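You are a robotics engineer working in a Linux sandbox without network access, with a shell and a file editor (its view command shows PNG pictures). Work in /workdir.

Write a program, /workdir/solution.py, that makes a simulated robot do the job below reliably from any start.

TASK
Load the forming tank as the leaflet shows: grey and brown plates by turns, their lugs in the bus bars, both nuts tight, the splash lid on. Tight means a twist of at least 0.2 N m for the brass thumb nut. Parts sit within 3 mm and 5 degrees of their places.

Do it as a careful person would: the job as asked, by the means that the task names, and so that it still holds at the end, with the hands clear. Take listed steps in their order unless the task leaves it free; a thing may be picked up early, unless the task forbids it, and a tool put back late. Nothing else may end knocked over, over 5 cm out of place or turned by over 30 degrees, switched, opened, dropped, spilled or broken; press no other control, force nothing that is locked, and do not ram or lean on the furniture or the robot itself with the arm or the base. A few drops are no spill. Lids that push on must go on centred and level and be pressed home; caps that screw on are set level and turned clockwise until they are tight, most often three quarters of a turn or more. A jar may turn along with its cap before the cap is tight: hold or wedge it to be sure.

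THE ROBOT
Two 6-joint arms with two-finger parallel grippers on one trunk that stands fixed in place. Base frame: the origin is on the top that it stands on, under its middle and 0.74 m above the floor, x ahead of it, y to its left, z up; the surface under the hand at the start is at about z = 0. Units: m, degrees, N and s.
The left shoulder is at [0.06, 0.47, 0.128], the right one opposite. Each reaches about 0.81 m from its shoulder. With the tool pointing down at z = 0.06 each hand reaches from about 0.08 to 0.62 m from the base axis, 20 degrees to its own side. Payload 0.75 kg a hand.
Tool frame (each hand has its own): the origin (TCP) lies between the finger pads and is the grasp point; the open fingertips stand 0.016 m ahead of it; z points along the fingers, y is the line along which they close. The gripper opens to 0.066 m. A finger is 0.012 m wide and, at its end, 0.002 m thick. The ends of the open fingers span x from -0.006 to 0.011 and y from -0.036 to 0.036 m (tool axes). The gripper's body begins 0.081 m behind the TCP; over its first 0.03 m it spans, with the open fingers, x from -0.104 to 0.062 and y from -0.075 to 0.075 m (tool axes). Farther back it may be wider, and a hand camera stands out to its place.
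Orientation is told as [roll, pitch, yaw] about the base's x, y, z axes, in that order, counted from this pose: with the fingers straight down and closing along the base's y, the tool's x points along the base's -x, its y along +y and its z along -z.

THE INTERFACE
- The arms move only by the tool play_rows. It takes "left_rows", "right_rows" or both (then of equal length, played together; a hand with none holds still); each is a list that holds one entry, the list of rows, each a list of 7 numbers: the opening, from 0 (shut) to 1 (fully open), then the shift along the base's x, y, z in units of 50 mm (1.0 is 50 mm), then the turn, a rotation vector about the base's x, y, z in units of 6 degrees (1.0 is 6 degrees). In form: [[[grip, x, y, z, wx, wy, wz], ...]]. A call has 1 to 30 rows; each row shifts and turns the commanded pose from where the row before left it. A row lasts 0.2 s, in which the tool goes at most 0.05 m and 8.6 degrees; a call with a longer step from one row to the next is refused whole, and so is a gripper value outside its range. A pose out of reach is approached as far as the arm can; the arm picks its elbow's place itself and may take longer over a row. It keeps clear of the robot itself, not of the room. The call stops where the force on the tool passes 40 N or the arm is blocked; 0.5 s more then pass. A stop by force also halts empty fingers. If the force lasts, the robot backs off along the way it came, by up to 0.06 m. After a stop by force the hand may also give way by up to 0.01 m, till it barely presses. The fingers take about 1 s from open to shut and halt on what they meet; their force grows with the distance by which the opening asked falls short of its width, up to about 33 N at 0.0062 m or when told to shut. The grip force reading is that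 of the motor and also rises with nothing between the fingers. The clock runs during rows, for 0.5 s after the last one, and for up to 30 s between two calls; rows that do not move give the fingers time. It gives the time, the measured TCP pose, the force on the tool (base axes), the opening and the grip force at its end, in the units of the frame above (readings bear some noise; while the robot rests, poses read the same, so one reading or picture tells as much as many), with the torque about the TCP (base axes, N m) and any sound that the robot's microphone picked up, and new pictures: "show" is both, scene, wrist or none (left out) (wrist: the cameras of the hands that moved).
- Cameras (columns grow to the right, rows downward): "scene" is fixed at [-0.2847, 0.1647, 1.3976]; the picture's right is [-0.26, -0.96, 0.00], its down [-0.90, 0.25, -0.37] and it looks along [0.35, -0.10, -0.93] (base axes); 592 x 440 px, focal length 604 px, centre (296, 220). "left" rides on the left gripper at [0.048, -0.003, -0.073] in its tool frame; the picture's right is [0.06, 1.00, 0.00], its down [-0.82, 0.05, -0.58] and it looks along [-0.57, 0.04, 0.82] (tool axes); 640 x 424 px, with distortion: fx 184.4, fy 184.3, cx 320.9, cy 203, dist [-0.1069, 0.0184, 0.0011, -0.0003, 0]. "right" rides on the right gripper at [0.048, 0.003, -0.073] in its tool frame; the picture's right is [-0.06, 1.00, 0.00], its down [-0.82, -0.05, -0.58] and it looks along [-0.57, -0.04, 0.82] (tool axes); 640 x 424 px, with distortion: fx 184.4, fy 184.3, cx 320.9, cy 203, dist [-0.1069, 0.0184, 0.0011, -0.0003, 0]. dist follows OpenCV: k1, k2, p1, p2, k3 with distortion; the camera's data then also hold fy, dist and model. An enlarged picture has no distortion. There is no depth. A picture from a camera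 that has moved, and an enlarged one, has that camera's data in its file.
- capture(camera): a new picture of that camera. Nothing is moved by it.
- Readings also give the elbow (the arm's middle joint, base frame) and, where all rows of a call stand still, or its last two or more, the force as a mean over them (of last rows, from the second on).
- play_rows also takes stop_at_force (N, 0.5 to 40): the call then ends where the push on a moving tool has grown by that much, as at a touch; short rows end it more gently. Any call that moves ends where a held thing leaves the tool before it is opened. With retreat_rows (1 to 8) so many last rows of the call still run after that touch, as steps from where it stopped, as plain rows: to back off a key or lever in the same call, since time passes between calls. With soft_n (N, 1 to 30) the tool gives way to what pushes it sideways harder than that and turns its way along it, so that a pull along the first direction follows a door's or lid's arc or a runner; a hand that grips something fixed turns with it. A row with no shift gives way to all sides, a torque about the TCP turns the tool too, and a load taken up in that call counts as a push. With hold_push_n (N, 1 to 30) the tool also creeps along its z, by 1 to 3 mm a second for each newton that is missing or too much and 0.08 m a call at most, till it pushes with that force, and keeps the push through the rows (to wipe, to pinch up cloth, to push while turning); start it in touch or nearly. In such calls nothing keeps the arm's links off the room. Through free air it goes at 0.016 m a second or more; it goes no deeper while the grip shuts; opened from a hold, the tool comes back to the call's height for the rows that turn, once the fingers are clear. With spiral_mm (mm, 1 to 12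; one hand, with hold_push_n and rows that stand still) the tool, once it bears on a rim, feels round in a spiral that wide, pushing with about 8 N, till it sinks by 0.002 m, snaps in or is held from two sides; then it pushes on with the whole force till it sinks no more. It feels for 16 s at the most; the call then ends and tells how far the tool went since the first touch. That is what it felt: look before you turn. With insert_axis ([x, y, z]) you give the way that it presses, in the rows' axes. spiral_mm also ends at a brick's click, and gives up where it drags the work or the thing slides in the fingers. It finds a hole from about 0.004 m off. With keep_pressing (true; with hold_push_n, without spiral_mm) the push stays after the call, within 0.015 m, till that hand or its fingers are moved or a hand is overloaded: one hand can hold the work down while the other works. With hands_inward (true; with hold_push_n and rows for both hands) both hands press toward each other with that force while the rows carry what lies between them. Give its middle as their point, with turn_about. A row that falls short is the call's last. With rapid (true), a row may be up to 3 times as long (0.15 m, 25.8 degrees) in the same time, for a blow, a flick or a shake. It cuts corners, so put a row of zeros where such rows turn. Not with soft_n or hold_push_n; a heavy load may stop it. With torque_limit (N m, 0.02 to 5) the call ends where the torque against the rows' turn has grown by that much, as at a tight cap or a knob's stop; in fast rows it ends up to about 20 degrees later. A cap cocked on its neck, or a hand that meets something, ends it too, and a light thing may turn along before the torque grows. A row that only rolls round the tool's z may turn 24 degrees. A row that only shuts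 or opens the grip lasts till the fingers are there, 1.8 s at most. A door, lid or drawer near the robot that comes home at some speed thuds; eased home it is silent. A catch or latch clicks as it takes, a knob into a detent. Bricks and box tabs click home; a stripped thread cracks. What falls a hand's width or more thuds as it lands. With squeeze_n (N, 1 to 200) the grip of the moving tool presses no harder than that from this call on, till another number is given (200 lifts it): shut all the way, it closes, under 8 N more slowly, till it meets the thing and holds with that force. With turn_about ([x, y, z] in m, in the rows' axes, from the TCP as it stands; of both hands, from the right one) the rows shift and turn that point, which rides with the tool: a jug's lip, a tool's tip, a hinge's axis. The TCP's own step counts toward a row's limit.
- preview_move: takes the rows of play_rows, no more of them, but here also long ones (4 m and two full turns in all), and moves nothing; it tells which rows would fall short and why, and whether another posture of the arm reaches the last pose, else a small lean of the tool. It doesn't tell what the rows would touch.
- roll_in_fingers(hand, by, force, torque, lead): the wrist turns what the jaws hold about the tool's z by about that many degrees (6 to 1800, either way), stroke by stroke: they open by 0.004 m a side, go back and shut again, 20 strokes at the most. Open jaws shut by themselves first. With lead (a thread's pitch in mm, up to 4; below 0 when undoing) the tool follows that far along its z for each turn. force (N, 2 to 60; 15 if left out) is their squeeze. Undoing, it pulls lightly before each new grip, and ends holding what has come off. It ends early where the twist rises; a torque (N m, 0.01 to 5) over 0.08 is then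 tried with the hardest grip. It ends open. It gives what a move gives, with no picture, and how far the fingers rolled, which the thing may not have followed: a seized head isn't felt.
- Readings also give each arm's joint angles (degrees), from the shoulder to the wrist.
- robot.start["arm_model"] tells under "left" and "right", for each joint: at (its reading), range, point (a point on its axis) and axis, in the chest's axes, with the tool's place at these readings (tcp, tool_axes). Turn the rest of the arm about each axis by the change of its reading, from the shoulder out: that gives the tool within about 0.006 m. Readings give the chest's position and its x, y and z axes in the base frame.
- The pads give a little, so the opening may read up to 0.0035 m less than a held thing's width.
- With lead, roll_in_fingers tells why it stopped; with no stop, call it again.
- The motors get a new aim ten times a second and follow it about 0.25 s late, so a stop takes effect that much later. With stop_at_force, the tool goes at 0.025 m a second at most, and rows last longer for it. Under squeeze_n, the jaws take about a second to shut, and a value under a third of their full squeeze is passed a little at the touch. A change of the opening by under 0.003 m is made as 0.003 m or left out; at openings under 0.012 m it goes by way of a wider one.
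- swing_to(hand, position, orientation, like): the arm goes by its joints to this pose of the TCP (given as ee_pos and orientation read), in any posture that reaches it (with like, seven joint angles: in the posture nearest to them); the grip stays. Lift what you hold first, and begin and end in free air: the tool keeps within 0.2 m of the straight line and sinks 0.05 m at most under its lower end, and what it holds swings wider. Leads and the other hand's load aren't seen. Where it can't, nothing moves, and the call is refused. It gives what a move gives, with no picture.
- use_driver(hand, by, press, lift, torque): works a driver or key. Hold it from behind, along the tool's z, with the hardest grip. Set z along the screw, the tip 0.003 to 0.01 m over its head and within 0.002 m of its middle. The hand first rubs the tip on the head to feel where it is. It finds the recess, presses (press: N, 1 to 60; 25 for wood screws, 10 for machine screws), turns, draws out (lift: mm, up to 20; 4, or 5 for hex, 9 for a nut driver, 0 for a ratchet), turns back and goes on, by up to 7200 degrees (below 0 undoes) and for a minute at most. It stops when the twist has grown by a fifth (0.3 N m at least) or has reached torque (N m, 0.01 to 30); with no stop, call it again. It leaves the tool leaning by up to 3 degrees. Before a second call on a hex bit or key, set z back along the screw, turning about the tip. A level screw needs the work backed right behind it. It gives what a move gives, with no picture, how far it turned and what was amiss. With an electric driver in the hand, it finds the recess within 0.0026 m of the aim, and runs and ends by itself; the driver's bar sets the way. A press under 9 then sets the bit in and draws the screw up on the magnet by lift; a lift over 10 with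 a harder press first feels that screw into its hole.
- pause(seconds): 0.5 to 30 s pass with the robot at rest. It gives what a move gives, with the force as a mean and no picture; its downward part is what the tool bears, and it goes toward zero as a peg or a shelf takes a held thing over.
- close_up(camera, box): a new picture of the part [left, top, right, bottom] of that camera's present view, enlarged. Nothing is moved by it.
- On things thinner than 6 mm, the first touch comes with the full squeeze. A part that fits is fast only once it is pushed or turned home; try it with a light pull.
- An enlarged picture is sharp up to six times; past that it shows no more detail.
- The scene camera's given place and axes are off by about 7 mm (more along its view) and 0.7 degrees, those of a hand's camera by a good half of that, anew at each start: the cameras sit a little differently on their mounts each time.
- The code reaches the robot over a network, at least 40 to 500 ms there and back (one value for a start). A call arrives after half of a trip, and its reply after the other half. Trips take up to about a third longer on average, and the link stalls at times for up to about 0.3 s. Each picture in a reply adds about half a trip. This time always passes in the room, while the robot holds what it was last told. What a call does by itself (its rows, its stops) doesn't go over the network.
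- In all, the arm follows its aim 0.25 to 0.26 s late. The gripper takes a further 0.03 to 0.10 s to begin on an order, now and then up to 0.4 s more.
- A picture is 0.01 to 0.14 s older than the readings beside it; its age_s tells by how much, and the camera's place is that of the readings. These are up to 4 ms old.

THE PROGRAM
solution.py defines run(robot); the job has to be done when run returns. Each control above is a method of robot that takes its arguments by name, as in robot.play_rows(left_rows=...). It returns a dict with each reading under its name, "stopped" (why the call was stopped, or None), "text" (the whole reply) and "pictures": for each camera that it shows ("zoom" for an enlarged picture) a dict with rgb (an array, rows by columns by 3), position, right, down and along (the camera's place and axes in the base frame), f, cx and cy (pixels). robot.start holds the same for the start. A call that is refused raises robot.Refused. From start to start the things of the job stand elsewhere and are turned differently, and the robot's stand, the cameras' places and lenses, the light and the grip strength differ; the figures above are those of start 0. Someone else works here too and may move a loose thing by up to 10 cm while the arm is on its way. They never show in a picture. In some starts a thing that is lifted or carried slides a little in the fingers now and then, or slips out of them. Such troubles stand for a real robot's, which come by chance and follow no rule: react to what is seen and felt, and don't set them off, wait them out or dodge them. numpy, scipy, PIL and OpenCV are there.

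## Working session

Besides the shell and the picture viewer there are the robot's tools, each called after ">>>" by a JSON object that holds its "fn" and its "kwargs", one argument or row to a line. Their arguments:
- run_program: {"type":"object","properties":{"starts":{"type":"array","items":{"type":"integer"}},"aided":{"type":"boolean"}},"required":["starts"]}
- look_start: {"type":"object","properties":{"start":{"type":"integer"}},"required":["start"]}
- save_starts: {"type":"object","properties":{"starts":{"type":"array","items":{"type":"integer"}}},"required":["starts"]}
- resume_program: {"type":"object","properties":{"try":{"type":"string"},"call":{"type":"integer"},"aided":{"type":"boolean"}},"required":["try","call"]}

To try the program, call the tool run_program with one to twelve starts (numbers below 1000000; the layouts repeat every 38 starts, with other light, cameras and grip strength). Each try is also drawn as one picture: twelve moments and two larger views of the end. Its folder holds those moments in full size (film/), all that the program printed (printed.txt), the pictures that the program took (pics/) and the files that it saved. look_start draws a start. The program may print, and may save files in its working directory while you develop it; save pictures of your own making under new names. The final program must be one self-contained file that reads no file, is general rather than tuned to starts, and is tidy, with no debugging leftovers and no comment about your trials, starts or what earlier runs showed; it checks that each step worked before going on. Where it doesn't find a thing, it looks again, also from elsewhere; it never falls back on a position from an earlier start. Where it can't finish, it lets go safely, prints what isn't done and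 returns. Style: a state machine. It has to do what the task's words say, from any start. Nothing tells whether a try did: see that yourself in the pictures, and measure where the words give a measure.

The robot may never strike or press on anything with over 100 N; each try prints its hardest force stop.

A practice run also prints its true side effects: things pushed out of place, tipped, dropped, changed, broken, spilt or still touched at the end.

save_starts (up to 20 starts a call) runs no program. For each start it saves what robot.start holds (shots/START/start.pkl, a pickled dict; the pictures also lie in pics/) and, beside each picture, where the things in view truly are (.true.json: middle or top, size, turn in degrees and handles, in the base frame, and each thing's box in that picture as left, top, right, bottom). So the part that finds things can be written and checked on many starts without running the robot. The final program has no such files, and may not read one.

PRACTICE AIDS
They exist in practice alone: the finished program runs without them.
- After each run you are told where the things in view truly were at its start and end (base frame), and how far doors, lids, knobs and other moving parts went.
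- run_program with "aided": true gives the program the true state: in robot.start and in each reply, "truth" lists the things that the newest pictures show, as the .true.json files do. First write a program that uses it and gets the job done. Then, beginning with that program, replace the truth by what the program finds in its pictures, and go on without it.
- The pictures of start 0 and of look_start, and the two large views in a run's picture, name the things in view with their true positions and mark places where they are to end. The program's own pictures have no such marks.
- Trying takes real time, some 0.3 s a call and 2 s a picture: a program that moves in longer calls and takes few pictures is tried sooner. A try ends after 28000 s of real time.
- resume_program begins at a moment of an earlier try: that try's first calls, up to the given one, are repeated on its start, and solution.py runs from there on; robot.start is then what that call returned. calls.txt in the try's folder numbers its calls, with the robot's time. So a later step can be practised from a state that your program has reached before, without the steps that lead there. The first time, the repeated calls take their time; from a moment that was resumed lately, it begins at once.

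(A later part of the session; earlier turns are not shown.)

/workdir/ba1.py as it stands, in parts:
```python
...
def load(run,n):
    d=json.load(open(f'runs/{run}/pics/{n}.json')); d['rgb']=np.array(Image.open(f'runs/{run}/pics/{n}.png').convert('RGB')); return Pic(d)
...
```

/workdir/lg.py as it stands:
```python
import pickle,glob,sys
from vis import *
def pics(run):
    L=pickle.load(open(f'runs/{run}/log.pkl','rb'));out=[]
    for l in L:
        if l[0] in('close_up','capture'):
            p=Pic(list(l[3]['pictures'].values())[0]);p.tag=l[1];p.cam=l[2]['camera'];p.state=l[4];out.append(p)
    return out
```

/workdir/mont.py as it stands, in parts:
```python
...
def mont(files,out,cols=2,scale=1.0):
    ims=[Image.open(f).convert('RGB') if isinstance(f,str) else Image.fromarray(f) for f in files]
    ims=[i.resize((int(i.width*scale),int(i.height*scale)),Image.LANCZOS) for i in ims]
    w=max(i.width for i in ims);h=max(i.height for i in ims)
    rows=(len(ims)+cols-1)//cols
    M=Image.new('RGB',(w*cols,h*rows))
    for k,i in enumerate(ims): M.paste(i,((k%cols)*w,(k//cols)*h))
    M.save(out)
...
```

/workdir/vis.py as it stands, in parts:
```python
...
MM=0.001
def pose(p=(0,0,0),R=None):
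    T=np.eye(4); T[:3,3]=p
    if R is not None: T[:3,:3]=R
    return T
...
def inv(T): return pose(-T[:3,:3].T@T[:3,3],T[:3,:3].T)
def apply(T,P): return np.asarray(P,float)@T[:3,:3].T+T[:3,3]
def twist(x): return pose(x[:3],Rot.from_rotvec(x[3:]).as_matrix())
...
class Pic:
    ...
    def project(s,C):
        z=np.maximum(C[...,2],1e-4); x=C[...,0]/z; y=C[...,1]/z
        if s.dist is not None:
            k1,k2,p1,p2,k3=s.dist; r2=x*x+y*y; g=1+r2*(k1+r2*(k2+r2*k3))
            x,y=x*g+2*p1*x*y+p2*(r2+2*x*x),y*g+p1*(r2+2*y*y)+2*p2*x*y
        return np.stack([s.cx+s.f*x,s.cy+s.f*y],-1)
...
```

View /workdir/v/a.png

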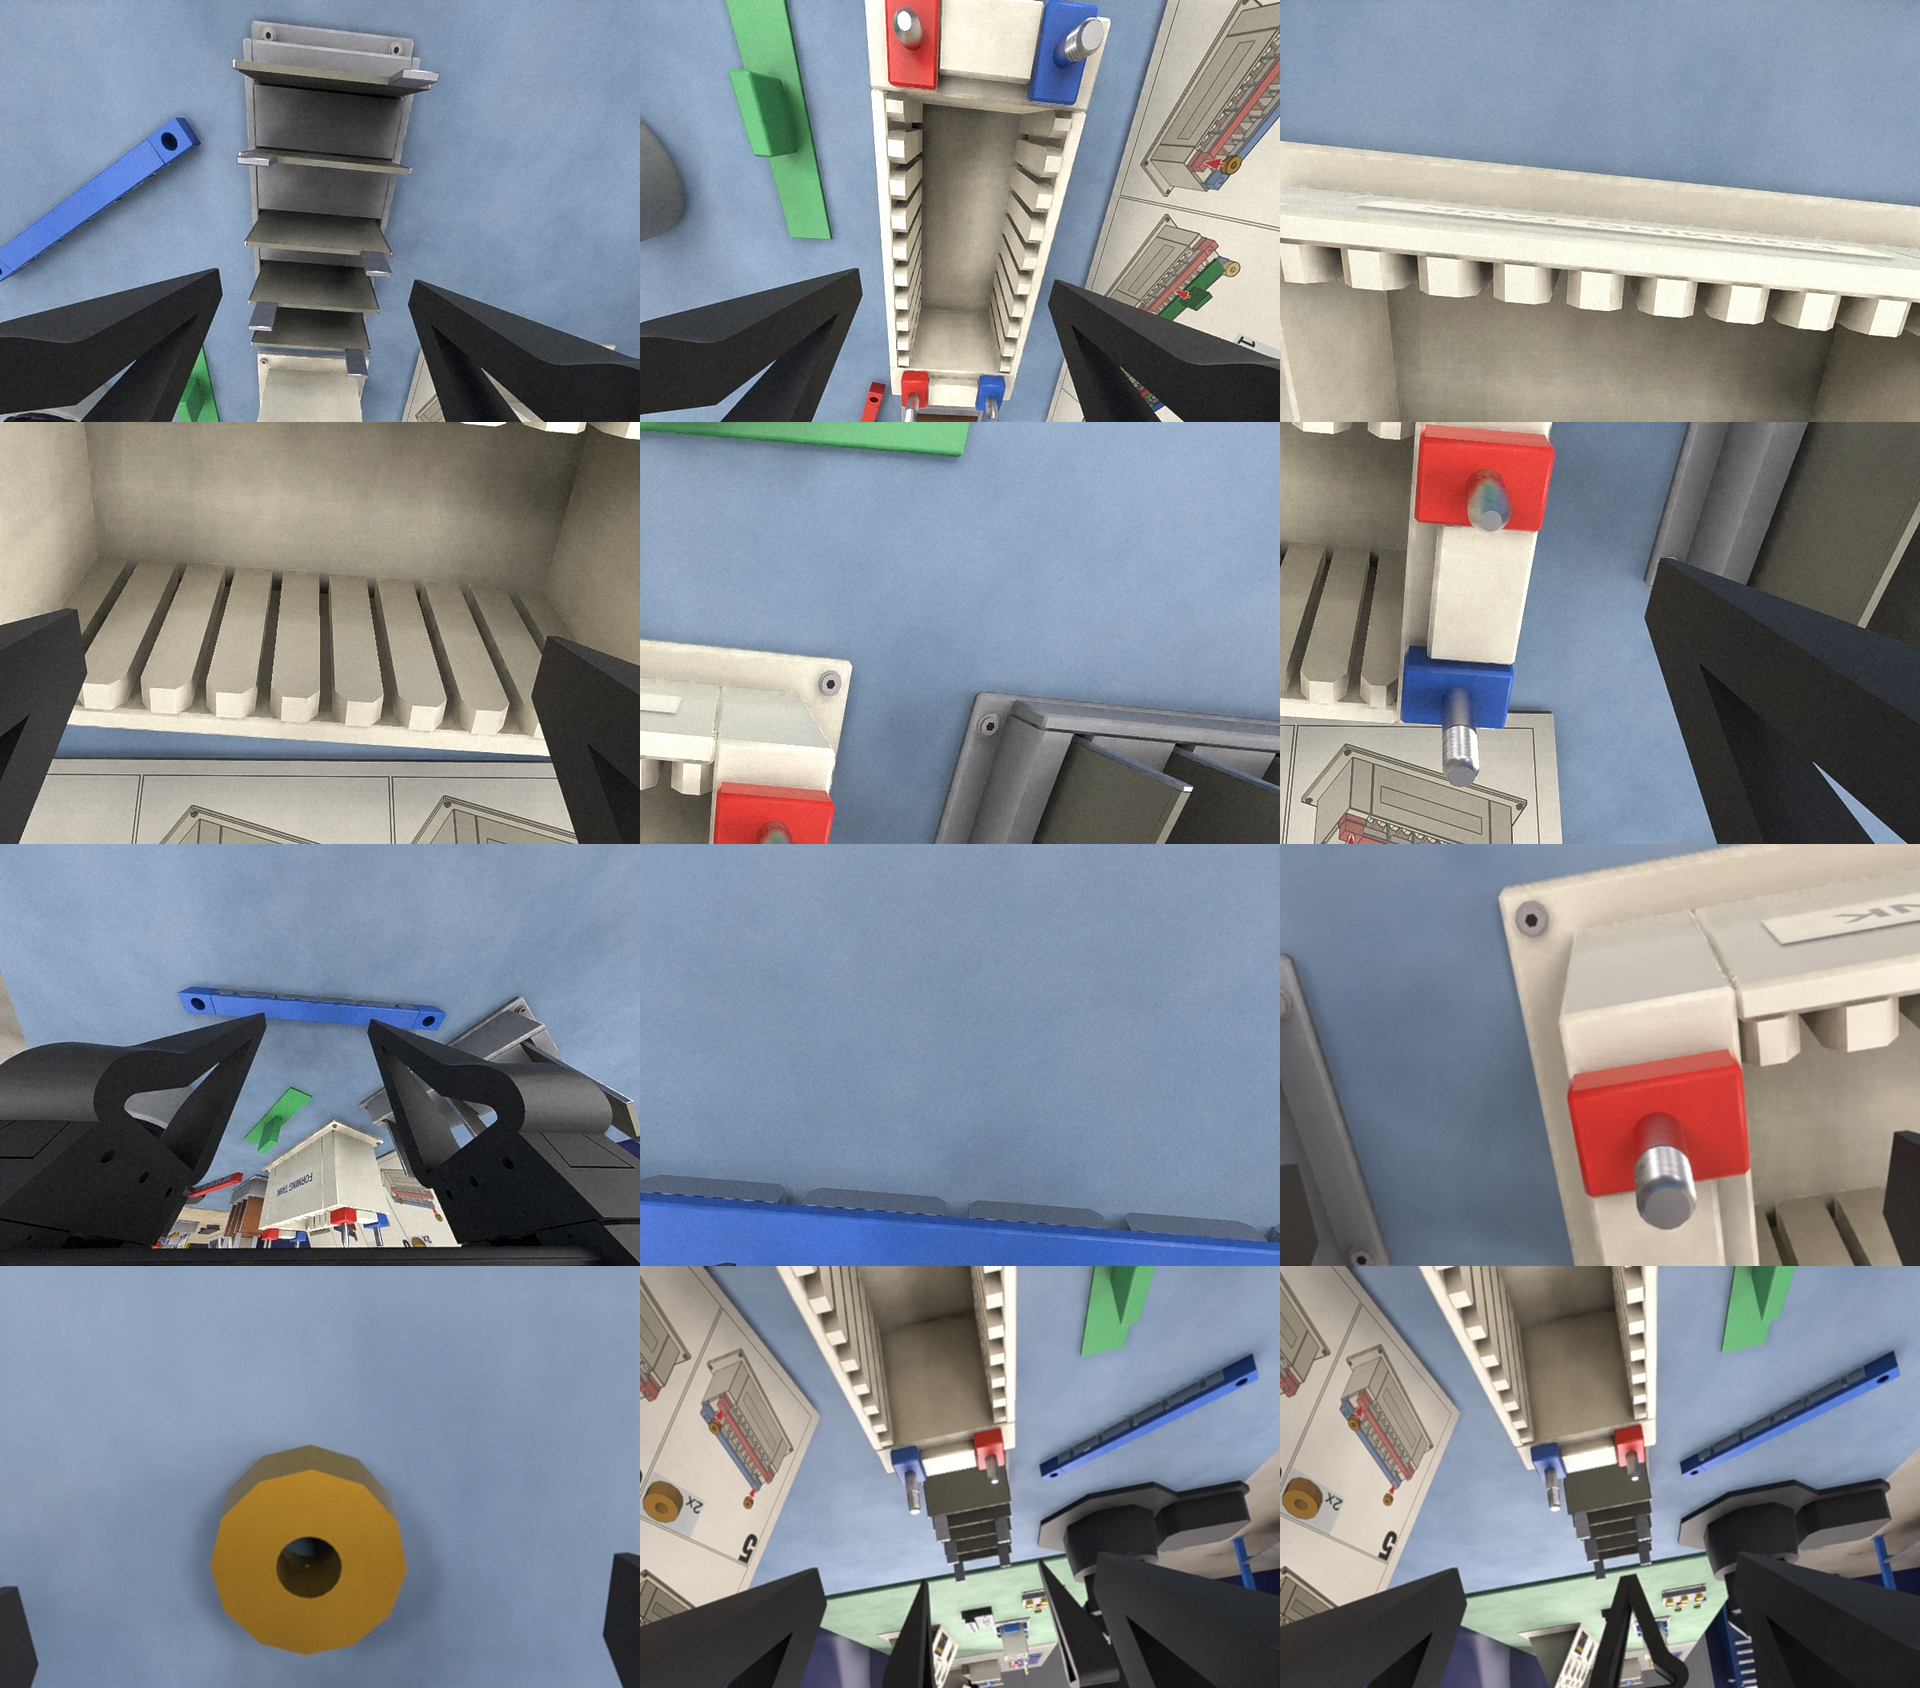

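```bash
cd /workdir; cat >> vis.py <<'E'

def box(x0,x1,y0,y1,z0,z1):
    return np.array([[x,y,z] for x in (x0,x1) for y in (y0,y1) for z in (z0,z1)],float)
def prism_x(x0,x1,yz): return np.array([[x,y,z] for x in (x0,x1) for y,z in yz],float)
def post(x,y,rings,n=12):
    a=np.arange(n)*2*np.pi/n
    return np.vstack([np.c_[x+r*np.cos(a),y+r*np.sin(a),np.full(n,z)] for r,z in rings])

class Shape:
    """Convex solids (corners in mm) with points sampled along their edges."""
    def __init__(s,solids,spacing=3.0,masks=()):
        s.planes=[]; a,b,t,n1,n2=[],[],[],[],[]; first=0
        for k,V in enumerate([*solids,*masks]):
            hull=ConvexHull(V*MM); eq=hull.equations
            s.planes.append(np.unique(eq.round(6),axis=0))
            if k>=len(solids): continue
            for i,(tri,nb) in enumerate(zip(hull.simplices,hull.neighbors)):
                for m,j in enumerate(nb):
                    if j>i and eq[i,:3]@eq[j,:3]<0.9995:
                        u,v=np.delete(tri,m); L=np.linalg.norm(V[u]-V[v])
                        n=max(1,int(round(L/(spacing*max(1,np.sqrt(L/25))))))
                        for q in (np.arange(n)+.5)/n:
                            a.append(first+u);b.append(first+v);t.append(q);n1.append(eq[i,:3]);n2.append(eq[j,:3])
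            first+=len(V)
        m=max(len(p) for p in s.planes)
        s.planes=np.array([np.vstack([p,np.repeat(p[:1],m-len(p),0)]) for p in s.planes])
        s.corners=np.vstack([*solids,*masks])*MM
        if not solids: return
        s.a,s.b,s.t,s.n1,s.n2=map(np.array,(a,b,t,n1,n2))
        s.place(solids)
        out=s.n1+s.n2; out/=np.linalg.norm(out,axis=1)[:,None]
        s.out=out
        keep=~s.inside(s.P+.3*MM*s.n1+.1*MM*out)&~s.inside(s.P+.3*MM*s.n2+.1*MM*out)
        keep|=s.inside(s.P+.3*MM*s.n1-.3*MM*s.n2)^s.inside(s.P+.3*MM*s.n2-.3*MM*s.n1) & False
        keep=~s.inside(s.P+.2*MM*out)
        for k in ('a','b','t','n1','n2','out'): setattr(s,k,getattr(s,k)[keep])
        s.place(solids)
    def place(s,solids):
        V=np.vstack(solids)*MM
        s.P=V[s.a]+(V[s.b]-V[s.a])*s.t[:,None]
        D=V[s.b]-V[s.a]; s.D=D/np.linalg.norm(D,axis=1)[:,None]
    def inside(s,P):
        return ((s.planes[...,:3]@P.T+s.planes[...,3:])<0).all(1).any(0)
    def hides(s,eye,P,grow=0.0):
        d0=(s.planes[...,:3]@eye+s.planes[...,3]-grow)[...,None]
        d1=s.planes[...,:3]@P.T+s.planes[...,3:]-grow
        t=d0/np.where(np.abs(d0-d1)<1e-12,1e-12,d0-d1)
        enter=np.where((d0>0)&(d1<=0),t,0).max(1)
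        leave=np.where((d0<=0)&(d1>0),t,1).min(1)
        return ((enter<leave)&~((d0>0)&(d1>0)).any(1)).any(0)
    def visible(s,eye):
        v=eye-s.P; v/=np.linalg.norm(v,axis=1)[:,None]
        f1=(v*s.n1).sum(1)>0; f2=(v*s.n2).sum(1)>0
        i=np.flatnonzero((f1^f2)|(f1&f2&((s.n1*s.n2).sum(1)<.8)))
        return i[~s.hides(eye,s.P[i]+.25*MM*s.out[i])]

def gradients(pic):
    if not hasattr(pic,'grad'):
        g=cv2.GaussianBlur(np.log(pic.rgb.astype(np.float32)+40),(0,0),0.9)
        pic.grad=[cv2.Sobel(g,-1,*d,ksize=3,scale=1/8) for d in ((1,0),(0,1))]
    return pic.grad
def strength(gx,gy,nx,ny):
    gn=((gx*nx+gy*ny)**2).sum(-1); gt=((gy*nx-gx*ny)**2).sum(-1)
    return np.sqrt(np.maximum(gn-3*gt,0))
G0=0.015
def edge_maps(pic):
    if not hasattr(pic,'maps'):
        gx,gy=gradients(pic); pic.maps=[]
        for a in np.arange(8)*np.pi/8:
            g=strength(gx,gy,np.float32(np.cos(a)),np.float32(np.sin(a)))
            e=g*g/(g*g+G0*G0)
            e=cv2.GaussianBlur(cv2.dilate(e,np.ones((3,3))),(0,0),1.5)
            pic.maps.append(e-0.7*cv2.blur(e,(25,25)))
        pic.maps=np.array(pic.maps)
    return pic.maps
def outline(pic,shape,T,blockers=()):
    i=shape.visible(inv(T)[:3,3]); C=apply(T,shape.P[i])
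    ok=(C[:,2]>.02)&(np.hypot(C[:,0],C[:,1])<2.2*C[:,2]); i,C=i[ok],C[ok]
    uv=pic.project(C); t=pic.project(C+MM*shape.D[i]@T[:3,:3].T)-uv
    L=np.linalg.norm(t,axis=1)
    ok=(uv>4).all(1)&(uv[:,0]<pic.w-5)&(uv[:,1]<pic.h-5)&(L>.12*pic.f*MM/C[:,2])
    for other,To,grow in blockers:
        Ti=inv(To); j=np.flatnonzero(ok); ok[j]=~other.hides(Ti[:3,3],apply(Ti,C[j]),grow)
    t=t[ok]/L[ok,None]
    return i[ok],uv[ok],np.c_[-t[:,1],t[:,0]]
def peaks(pic,uv,n,reach,keep=4):
    s=np.arange(-reach,reach+.01,.5); t=np.c_[n[:,1],-n[:,0]]
    gx=gy=0
    for d in (-2,0,2):
        m=(uv[:,None]+s[:,None]*n[:,None]+d*t[:,None]).astype(np.float32)
        a,b=[cv2.remap(g,m[...,0],m[...,1],cv2.INTER_LINEAR,borderMode=cv2.BORDER_CONSTANT) for g in gradients(pic)]
        gx=gx+a/3; gy=gy+b/3
    g=strength(gx,gy,n[:,0,None,None],n[:,1,None,None])
    l,c,r=g[:,:-2],g[:,1:-1],g[:,2:]
    top=(c>l)&(c>=r)
    at=s[1:-1]+.25*(l-r)/np.where(top,l-2*c+r,-1)
    w=np.where(top,c*c/(c*c+G0*G0),0)
    k=np.argsort(-w*np.exp(-.5*(at/reach)**2),axis=1)[:,:keep]
    return np.take_along_axis(at,k,1),np.take_along_axis(w,k,1)
def assign(r,at,w,sig):
    p=w*np.exp(-.5*((at-r[:,None])/sig)**2)
    tot=p.sum(1)
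    return (p*at).sum(1)/(tot+1e-9)-r,tot/(tot+.25)
def refine(pics,shape,A,B,sigma,x,blockers=(),widths=(5,2.5,1.2,.8)):
    for sig in widths:
        obs=[]
        for pic in pics:
            i,uv,n=outline(pic,shape,A@twist(x)@B,blockers)
            if len(i): obs.append((pic,shape.P[i],uv,n,*peaks(pic,uv,n,max(3,2.5*sig))))
        if not obs: return x,0.,np.diag(sigma**2)
        def offs(x):
            T=A@twist(x)@B
            return np.concatenate([((pic.project(apply(T,P))-uv)*n).sum(1) for pic,P,uv,n,_,_ in obs])
        at=np.vstack([o[4] for o in obs]); w=np.vstack([o[5] for o in obs])
        r0=offs(x); J=np.array([(offs(x+d)-r0)/1e-6 for d in np.eye(6)*1e-6]).T
        dx=np.zeros(6)
        for _ in range(6):
            e,W=assign(r0+J@dx,at,w,sig); W=W/(2*max(sig,1))**2
            H=(J.T*W)@J+np.diag(sigma**-2.)
            dx=dx+np.linalg.solve(H,(J.T*W)@e-(x+dx)/sigma**2)
        x=x+dx
    score=(w*np.exp(-.5*((at-(r0+J@dx)[:,None])/1.0)**2)).max(1).mean()
    return x,score,np.linalg.inv(H)
def search(pics,shape,A,B,sigma,blockers=(),n=1500,best=4):
    rng=np.random.default_rng(0); obs=[]
    for pic in pics:
        i,uv,nn=outline(pic,shape,A@B,blockers)
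        if len(i)==0: continue
        k=rng.permutation(len(i))[:250]; i,nn=i[k],nn[k]
        obs.append((pic,apply(B,shape.P[i]),np.round(np.arctan2(nn[:,1],nn[:,0])*8/np.pi).astype(int)%8))
    if not obs: return [np.zeros(6)]
    def rate(X):
        R=A[:3,:3]@Rot.from_rotvec(X[:,3:]).as_matrix(); t=apply(A,X[:,:3]); tot=0
        for pic,P,k in obs:
            uv=pic.project(P@R.transpose(0,2,1)+t[:,None]).round().astype(int)
            u,v=uv[...,0].clip(0,pic.w-1),uv[...,1].clip(0,pic.h-1)
            tot=tot+(edge_maps(pic)[k,v,u]*(u==uv[...,0])*(v==uv[...,1])).mean(1)
        return tot/len(obs)-.002*((X/sigma)**2).sum(1)
    X=rng.normal(size=(n,6))*sigma
    for spread in (.45,.3,.2,.12,.07):
        X=X[np.argsort(-rate(X))[:n//25]]
        X=np.vstack([X,np.repeat(X,12,0)+rng.normal(size=(12*len(X),6))*sigma*spread])
    X=X[np.argsort(-rate(X))[:n//10]]
    pic,P,_=obs[0]; U=[pic.project(apply(A@twist(x),P[:30])) for x in X]; out=[]
    for k in range(len(X)):
        if all(np.abs(U[k]-U[j]).mean()>2 for j in out): out.append(k)
    return [X[k] for k in out[:best]]
def fit(pics,shape,A,B,sigma,blockers=(),wide=True):
    sigma=np.r_[np.array(sigma[:3])*MM,np.radians(sigma[3:])]
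    starts=[np.zeros(6)]+(search(pics,shape,A,B,sigma,blockers) if wide else [])
    res=[refine(pics,shape,A,B,sigma,x,blockers) for x in starts]
    x,score,cov=max(res,key=lambda r:r[1]-.002*((r[0]/sigma)**2).sum())
    return A@twist(x)@B,score,x,cov
def draw(pic,items,scale=2):
    im=cv2.resize(pic.rgb,None,fx=scale,fy=scale,interpolation=cv2.INTER_CUBIC)
    for k,(shape,T,bl) in enumerate(items):
        i,uv,n=outline(pic,shape,T,bl)
        for p,q in zip((uv+.5)*scale-.5,n):
            t=np.array([q[1],-q[0]])*1.5
            cv2.line(im,tuple(np.round((p-t)*16).astype(int)),tuple(np.round((p+t)*16).astype(int)),[(255,0,255),(0,255,0),(255,255,0),(0,255,255)][k%4],1,cv2.LINE_AA,4)
    return im
E
cat > models.py <<'E'
from vis import *
TP=dict(bx=55,by=119.5,bz=4,ox=44.5,oy=104,top=86,ix=39.5,iy=77,rx=32,pitch=16,gap=2.2,rtop=86,rch=6,rw=3,floor=7,
 sx=27,sy=91,pw=9,pl=13,pz=99,stud=124,pin=114,kx=17,ky0=83,ky1=101,kz=94)
def tank(p):
    g=type('o',(),p); S=[box(-g.bx,g.bx,-g.by,g.by,0,g.bz),box(-g.ix,g.ix,-g.iy,g.iy,0,g.floor)]
    for s in (-1,1):
        S.append(box(s*g.ix,s*g.ox,-g.iy,g.iy,g.bz,g.top))
        S.append(box(-g.ox,g.ox,s*g.iy,s*g.oy,g.bz,g.top))
        S.append(box(-g.kx,g.kx,s*g.ky0,s*g.ky1,g.top,g.kz))
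        for k in range(-5,5):
            y=(k+.5)*g.pitch; h=g.pitch/2-g.gap
            yz=[(-h,g.floor),(h,g.floor),(h,g.rtop-g.rch),(g.rw,g.rtop),(-g.rw,g.rtop),(-h,g.rtop-g.rch)]
            S.append(prism_x(s*g.rx,s*g.ix,[(y+a,z) for a,z in yz]))
        for t in (-1,1):
            S.append(box(s*g.sx-g.pw,s*g.sx+g.pw,t*g.sy-g.pl,t*g.sy+g.pl,g.top,g.pz))
            S.append(post(s*g.sx,t*g.sy,[(4,g.pz),(4,g.stud-1),(3,g.stud)] if s==t else [(4,g.pz),(4,g.pin-5),(2,g.pin)]))
    return S
def fingers(w):
    w=w/2/MM;S=[]
    for s in (-1,1):
        S.append(np.array([[x,s*(w+y),z] for x,y,z in [(-6,0,16),(6,0,16),(-6,2.5,16),(6,2.5,16),(-24,0,-45),(22,0,-45),(-24,22,-45),(22,22,-45)]],float))
        S.append(box(-25,25,s*(w+10),s*(w+48),-80,-22))
    S.append(box(-104,25,-75,75,-110,-60))
    return S
E
cat > c1.py <<'E'
from lg import *; from models import *; from mont import mont; from ba1 import load
import time
np.set_printoptions(precision=2,suppress=True,linewidth=170)
R0=np.diag([-1.,1,-1])
def tool(st,h): return pose(st[h+'_ee_pos'],Rot.from_euler('xyz',st[h+'_orientation'],degrees=True).as_matrix()@R0)
def blk(p):
    if p.cam=='scene': return []
    return [(Shape([],masks=fingers(p.state[p.cam+'_grip_width'])),inv(p.T)@tool(p.state,p.cam),.002)]
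if __name__=='__main__':
  P=pics('007_start2'); S=Shape(tank(TP)); print(len(S.P)); ims=[];V=[]
  for g in [(3,),(4,),(5,6,7),(8,9,10),(11,),(18,),(19,),(20,21,22),(23,24),(28,)]:
    p=P[g[0]];t=time.time()
    T,sc,x,cov=fit([p],S,np.eye(4),inv(p.T)@pose([.255,-.0245,0]),[7,7,7,2.5,2.5,2.5],blk(p))
    print(g,round(sc,2),x[:3]*1e3,np.degrees(x[3:]),round(time.time()-t,1))
    ims.append(draw(p,[(S,T,blk(p))],1)); V.append(([P[i] for i in g],T,blk(p)))
  for r,t in (('006_start8',(.305,.0255)),('006_start21',(.305,.026)),('006_start26',(.305,.0255)),('006_start6',(.255,-.0245))):
    p=pics(r)[1]
    A=inv(p.T)@pose([*t,.05])
    T,sc,x,cov=fit([p],S,A,pose([0,0,-.05]),[12,12,12,.7,.7,.7])
    print(r,round(sc,2),x[:3]*1e3,np.degrees(x[3:])); ims.append(draw(p,[(S,T,[])],1)); V.append(([p],T,[]))
  mont(ims[:12],'v/a.png',3,1); pickle.dump(V,open('tankviews.pkl','wb'))
E
python3 c1.py
```

```text
2152
(3,) 0.68 [-2.77  0.51 -4.75] [ 0.21 -1.52  0.81] 0.4
(4,) 0.69 [ 4.97  0.89 -3.89] [ 0.13 -1.33  0.93] 0.4
(5, 6, 7) 0.66 [4.75 8.47 1.48] [ 0.53 -1.31  0.96] 0.3
(8, 9, 10) 0.65 [2.5  9.03 1.32] [ 0.61 -0.64  1.3 ] 0.3
(11,) 0.63 [4.02 7.1  4.82] [ 0.07 -1.03  1.1 ] 0.3
(18,) 0.59 [-14.85   2.29   0.4 ] [ 2.35  3.13 -4.44] 0.5
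(19,) 0.67 [-5.2  11.26  7.65] [ 0.44  1.1  -6.12] 0.3
(20, 21, 22) 0.64 [4.45 0.63 3.67] [-2.44  3.04 -4.6 ] 0.3
(23, 24) 0.64 [5.2  2.99 3.17] [-2.12  2.92 -5.22] 0.3
(28,) 0.67 [-4.33  4.75 13.86] [ 1.14  3.11 -6.7 ] 0.4
006_start8 0.63 [ 7.88 12.01 15.17] [ 0.11 -0.08  0.17]
006_start21 0.6 [12.9   6.58  4.6 ] [ 0.08 -0.25  0.41]
006_start26 0.62 [ 6.9   6.93 -6.39] [ 0.68 -0.47 -0.44]
006_start6 0.64 [13.87 -6.96  2.67] [-0.52 -0.09 -0.07]
```

View /workdir/v/a.png

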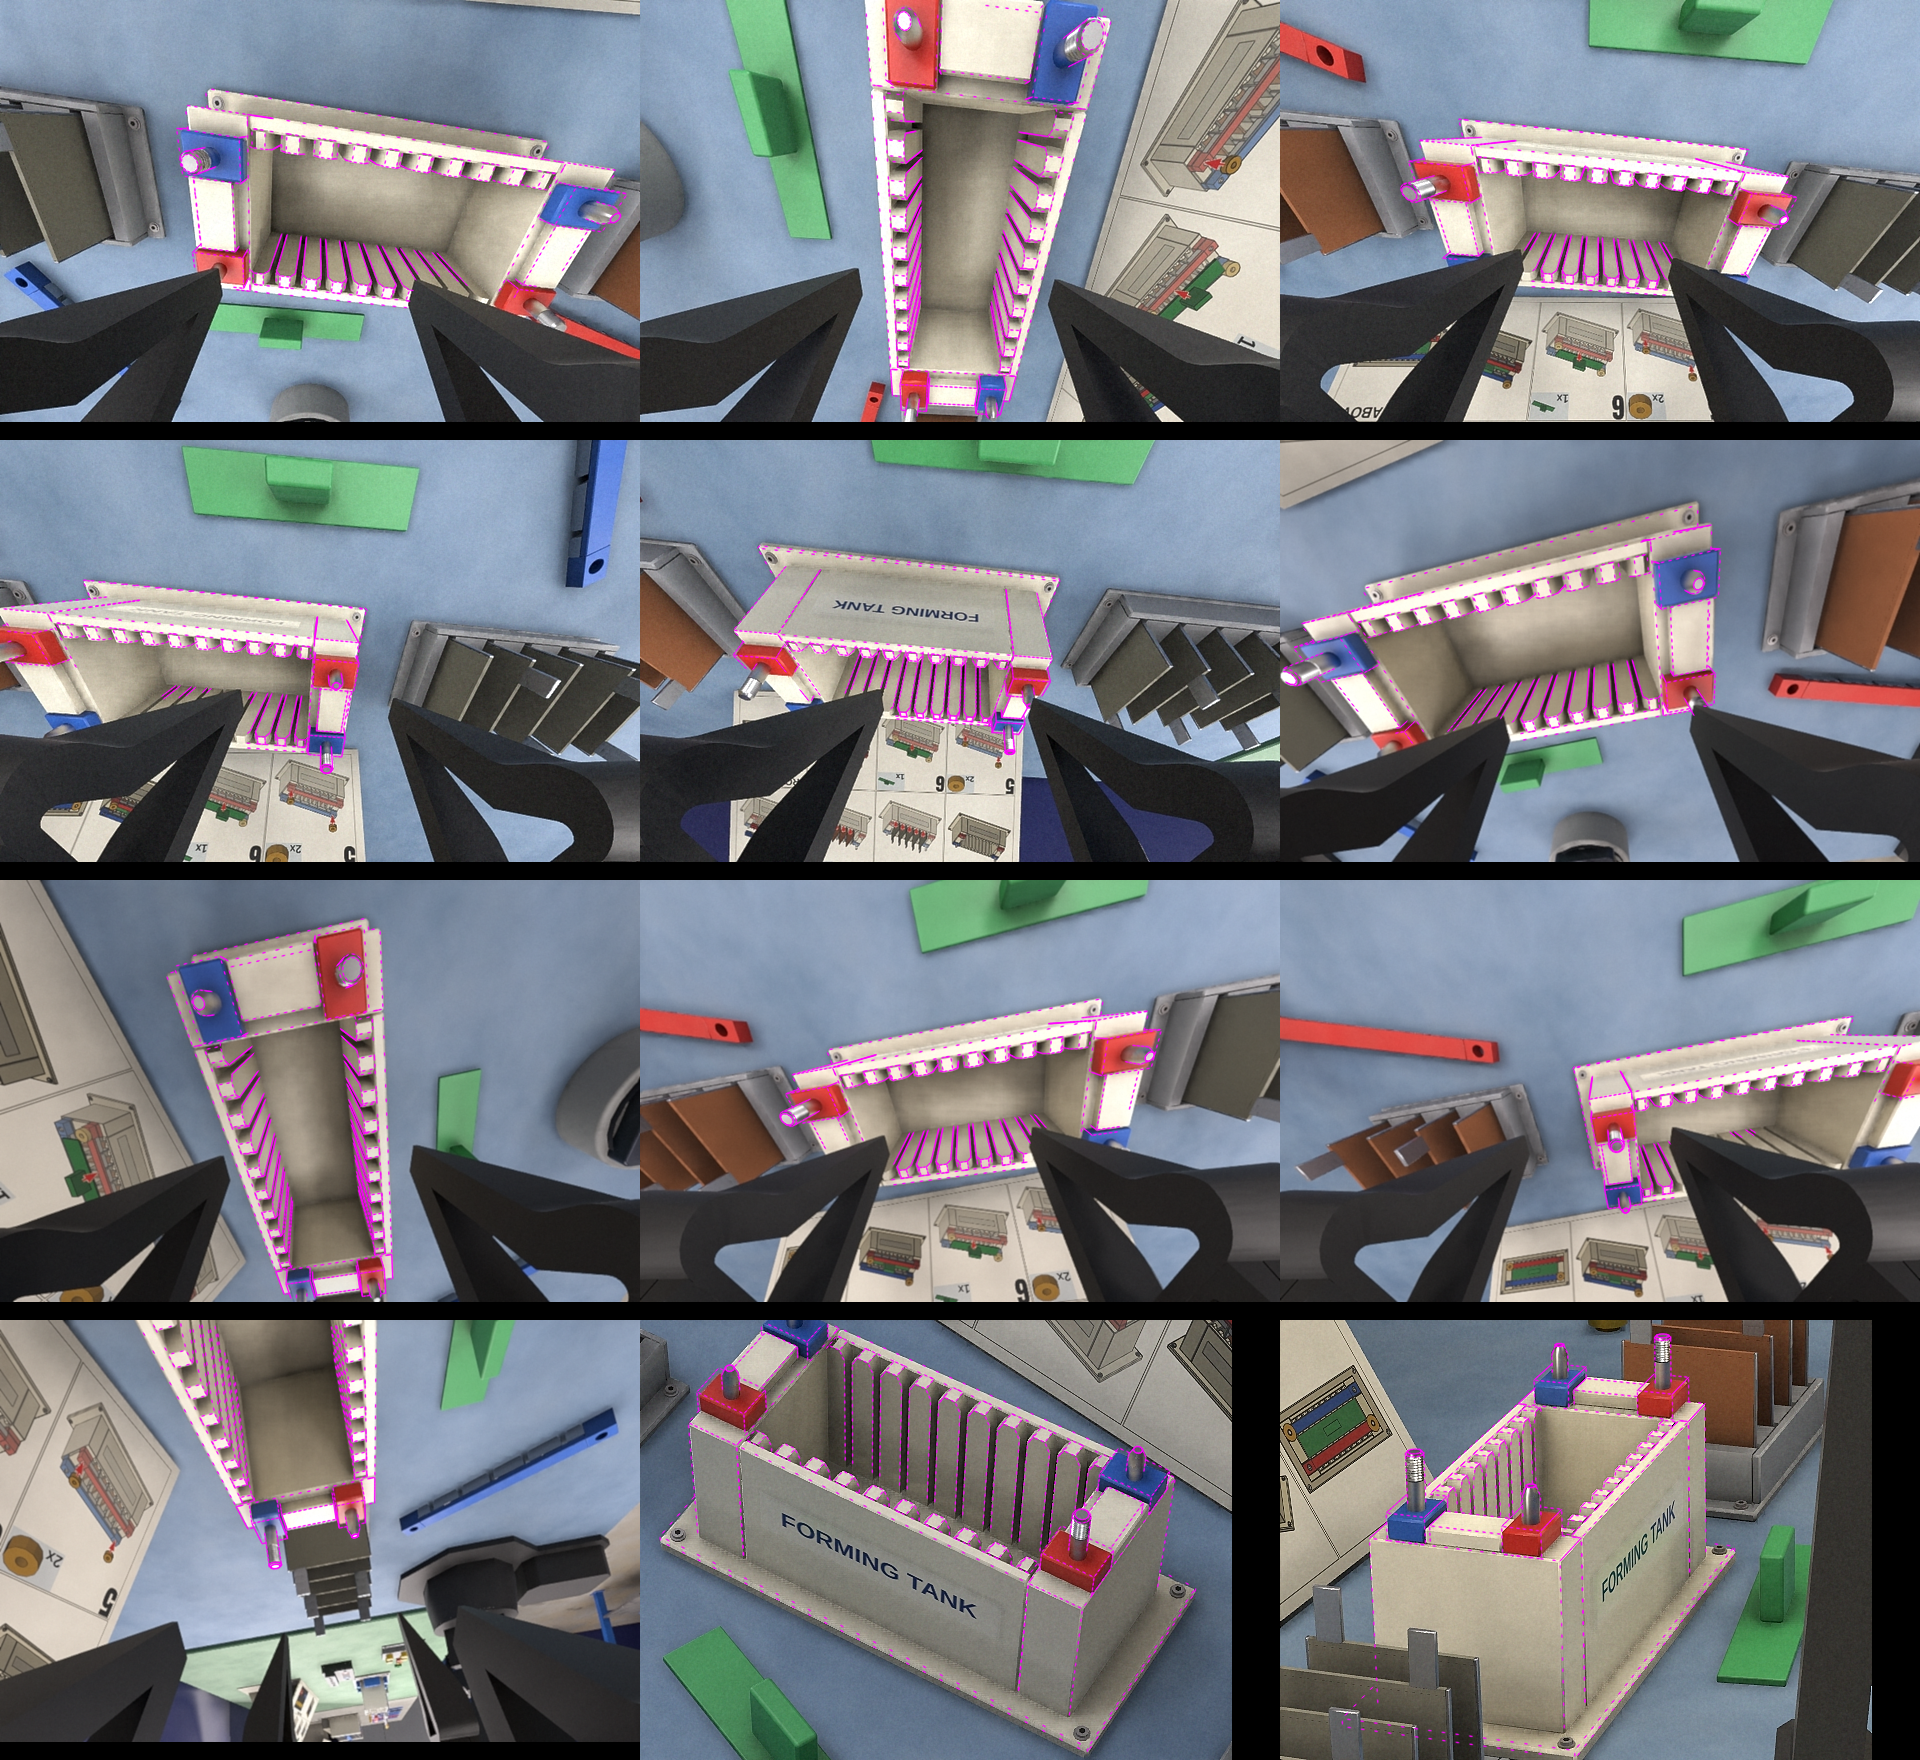

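```bash
cd /workdir; cat >> models.py <<'E'
RP=dict(rbx=48,rbe=28,rbz=3,rox=44,roe=17,rtop=30,rix=39.5,rgap=2.2,rmid=28,yl=264,yr=-246,ph=82,lx=27,lw=6,lean=1.8)
def plate(p,side=1):
    g=type('o',(),p)
    return [box(-38,38,-1.5,1.5,0,g.ph),box(side*g.lx-g.lw,side*g.lx+g.lw,-1.5,1.5,g.ph,104)]
def rack(p,yc,n):
    g=type('o',(),p); h=(n-1)*17
    S=[box(-g.rbx,g.rbx,yc-h-g.rbe,yc+h+g.rbe,0,g.rbz)]
    for s in (-1,1): S.append(box(s*g.rix,s*g.rox,yc-h-g.roe,yc+h+g.roe,g.rbz,g.rtop))
    ys=[yc-h-g.roe]+[yc-h+34*k+d for k in range(n) for d in (-g.rgap,g.rgap)]+[yc+h+g.roe]
    for k in range(n+1): S.append(box(-g.rix,g.rix,ys[2*k],ys[2*k+1],g.rbz,g.rmid))
    return S
def station(p):
    S=tank(p)+rack(p,p['yl'],5)+rack(p,p['yr'],4)
    for yc,n,leans in ((p['yl'],5,[-1,1,-1,-1,1]),(p['yr'],4,[-1,1,-1,-1])):
        for k in range(n):
            y=yc+(n-1)*17-34*k
            for V in plate(p,1 if k%2==0 else -1):
                S.append(V@rot([-leans[k]*p['lean'],0,0]).T+[0,y+leans[k]*p.get('dy',0),6])
    return S
E
cat > calib.py <<'E'
from c1 import *
def calib(fn,p,free,V,widths=(4,3,2,1.5,1,1,.8),spacing=3,psig=2.,dof=(1,1,1,1,1,1)):
    p=dict(p)
    for sig in widths:
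        S=Shape(fn(p),spacing); P0=S.P.copy(); dP=[]
        for k in free:
            S.place(fn({**p,k:p[k]+.01})); dP.append((S.P-P0)/.01)
        S.place(fn(p)); rows=[];n=len(free);N=n+6*len(V)
        for v,(ps,T,bl) in enumerate(V):
            for pic in ps:
                i,uv,nn=outline(pic,S,T,bl)
                if not len(i):continue
                at,w=peaks(pic,uv,nn,max(3,2.5*sig)); J=np.zeros((len(i),N))
                f=lambda T,P:((pic.project(apply(T,P))-uv)*nn).sum(1)
                for k in range(n): J[:,k]=f(T,P0[i]+dP[k][i]*.01)/.01
                for k in range(6): J[:,n+6*v+k]=dof[k]*f(T@twist(np.eye(6)[k]*1e-6),P0[i])/1e-6
                rows.append((J,at,w))
        J,at,w=[np.vstack(x) for x in zip(*rows)]; dx=np.zeros(N)
        pr=np.r_[np.ones(n)/psig**2,np.ones(N-n)/.02**2]
        for _ in range(10):
            e,W=assign(J@dx,at,w,sig); H=(J.T*W)@J+np.diag(pr); dx+=np.linalg.solve(H,(J.T*W)@e-pr*dx)
        for k in range(n): p[free[k]]+=dx[k]
        for v in range(len(V)): V[v]=(V[v][0],V[v][1]@twist(dx[n+6*v:n+6*v+6]),V[v][2])
    print('score',(w*np.exp(-.5*(at-(J@dx)[:,None])**2)).max(1).mean())
    print(', '.join('%s=%.2f'%(k,p[k]) for k in p))
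    return p
if __name__=='__main__':
  V=pickle.load(open('tankviews.pkl','rb')); p={**TP,**RP,'dy':0}
  P=pics('007_start2'); S=Shape(station(p))
  for k,r in enumerate(('006_start8','006_start21','006_start26','006_start6')):
    V[10+k]=(pics(r)[1:4],V[10+k][1],[])
  for i,j in ((0,2),(1,1),(2,0),(15,7),(16,6),(17,5)):
    q=P[i];T0=V[j][1]@inv(inv(V[j][0][0].T)@pose([.255,-.0245,0]))
    T,sc,x,cov=fit([q],S,np.eye(4),T0@inv(q.T)@pose([.255,-.0245,0]),[5,5,5,1.5,1.5,1.5],blk(q)); print(i,sc,x[:3]*1e3,np.degrees(x[3:])); V.append(([q],T,blk(q)))
  free=[k for k in p if k not in('yl',)]
  p=calib(station,p,free,V,widths=(6,5,4,4,3,3))
  p=calib(station,p,free,V)
  pickle.dump((p,V),open('st.pkl','wb')); S=Shape(station(p))
  mont([draw(V[v][0][k],[(S,V[v][1],V[v][2])],1.5) for v,k in ((2,2),(3,2),(10,1),(11,1),(14,0),(18,0))],'v/a.png',2,1)
E
python3 calib.py
```

```text
0 0.605020088592982 [-4.64 -9.05  4.21] [-0.14  0.39  0.11]
1 0.5683293087392334 [-4.45 -4.03  7.95] [-0.87 -0.22 -0.74]
2 0.5444034985025324 [ 0.15  0.02 10.11] [ 0.13  1.14 -0.1 ]
15 0.5041191487165851 [-6.45 -2.11  6.32] [ 0.82 -0.5  -0.59]
16 0.4632564875554083 [  3.52 -10.2    3.01] [ 0.56 -0.73 -0.81]
17 0.4192264651866629 [ 7.21 -0.31  7.08] [0.76 0.21 1.11]
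score 0.4664184340853985
bx=55.49, by=122.18, bz=2.69, ox=44.15, oy=104.35, top=94.47, ix=39.02, iy=76.76, rx=34.45, pitch=15.91, gap=0.01, rtop=32.85, rch=-0.88, rw=7.78, floor=7.00, sx=26.56, sy=91.07, pw=8.75, pl=13.50, pz=105.40, stud=133.25, pin=123.14, kx=19.82, ky0=82.86, ky1=104.91, kz=100.35, rbx=45.52, rbe=27.31, rbz=0.44, rox=42.77, roe=15.52, rix=42.61, rgap=2.54, rmid=31.75, yl=264.00, yr=-254.18, ph=78.95, lx=27.75, lw=5.76, lean=1.54, dy=0.08
score 0.527447701217639
bx=55.03, by=121.31, bz=2.43, ox=44.17, oy=103.57, top=94.97, ix=38.69, iy=76.60, rx=33.22, pitch=15.73, gap=0.00, rtop=33.20, rch=-1.98, rw=7.78, floor=7.00, sx=26.16, sy=91.16, pw=8.75, pl=13.06, pz=106.03, stud=133.75, pin=123.94, kx=20.10, ky0=83.11, ky1=104.62, kz=100.59, rbx=45.78, rbe=26.85, rbz=0.22, rox=42.55, roe=16.15, rix=42.50, rgap=3.31, rmid=33.10, yl=264.00, yr=-253.39, ph=79.09, lx=27.52, lw=5.62, lean=1.31, dy=0.33
```

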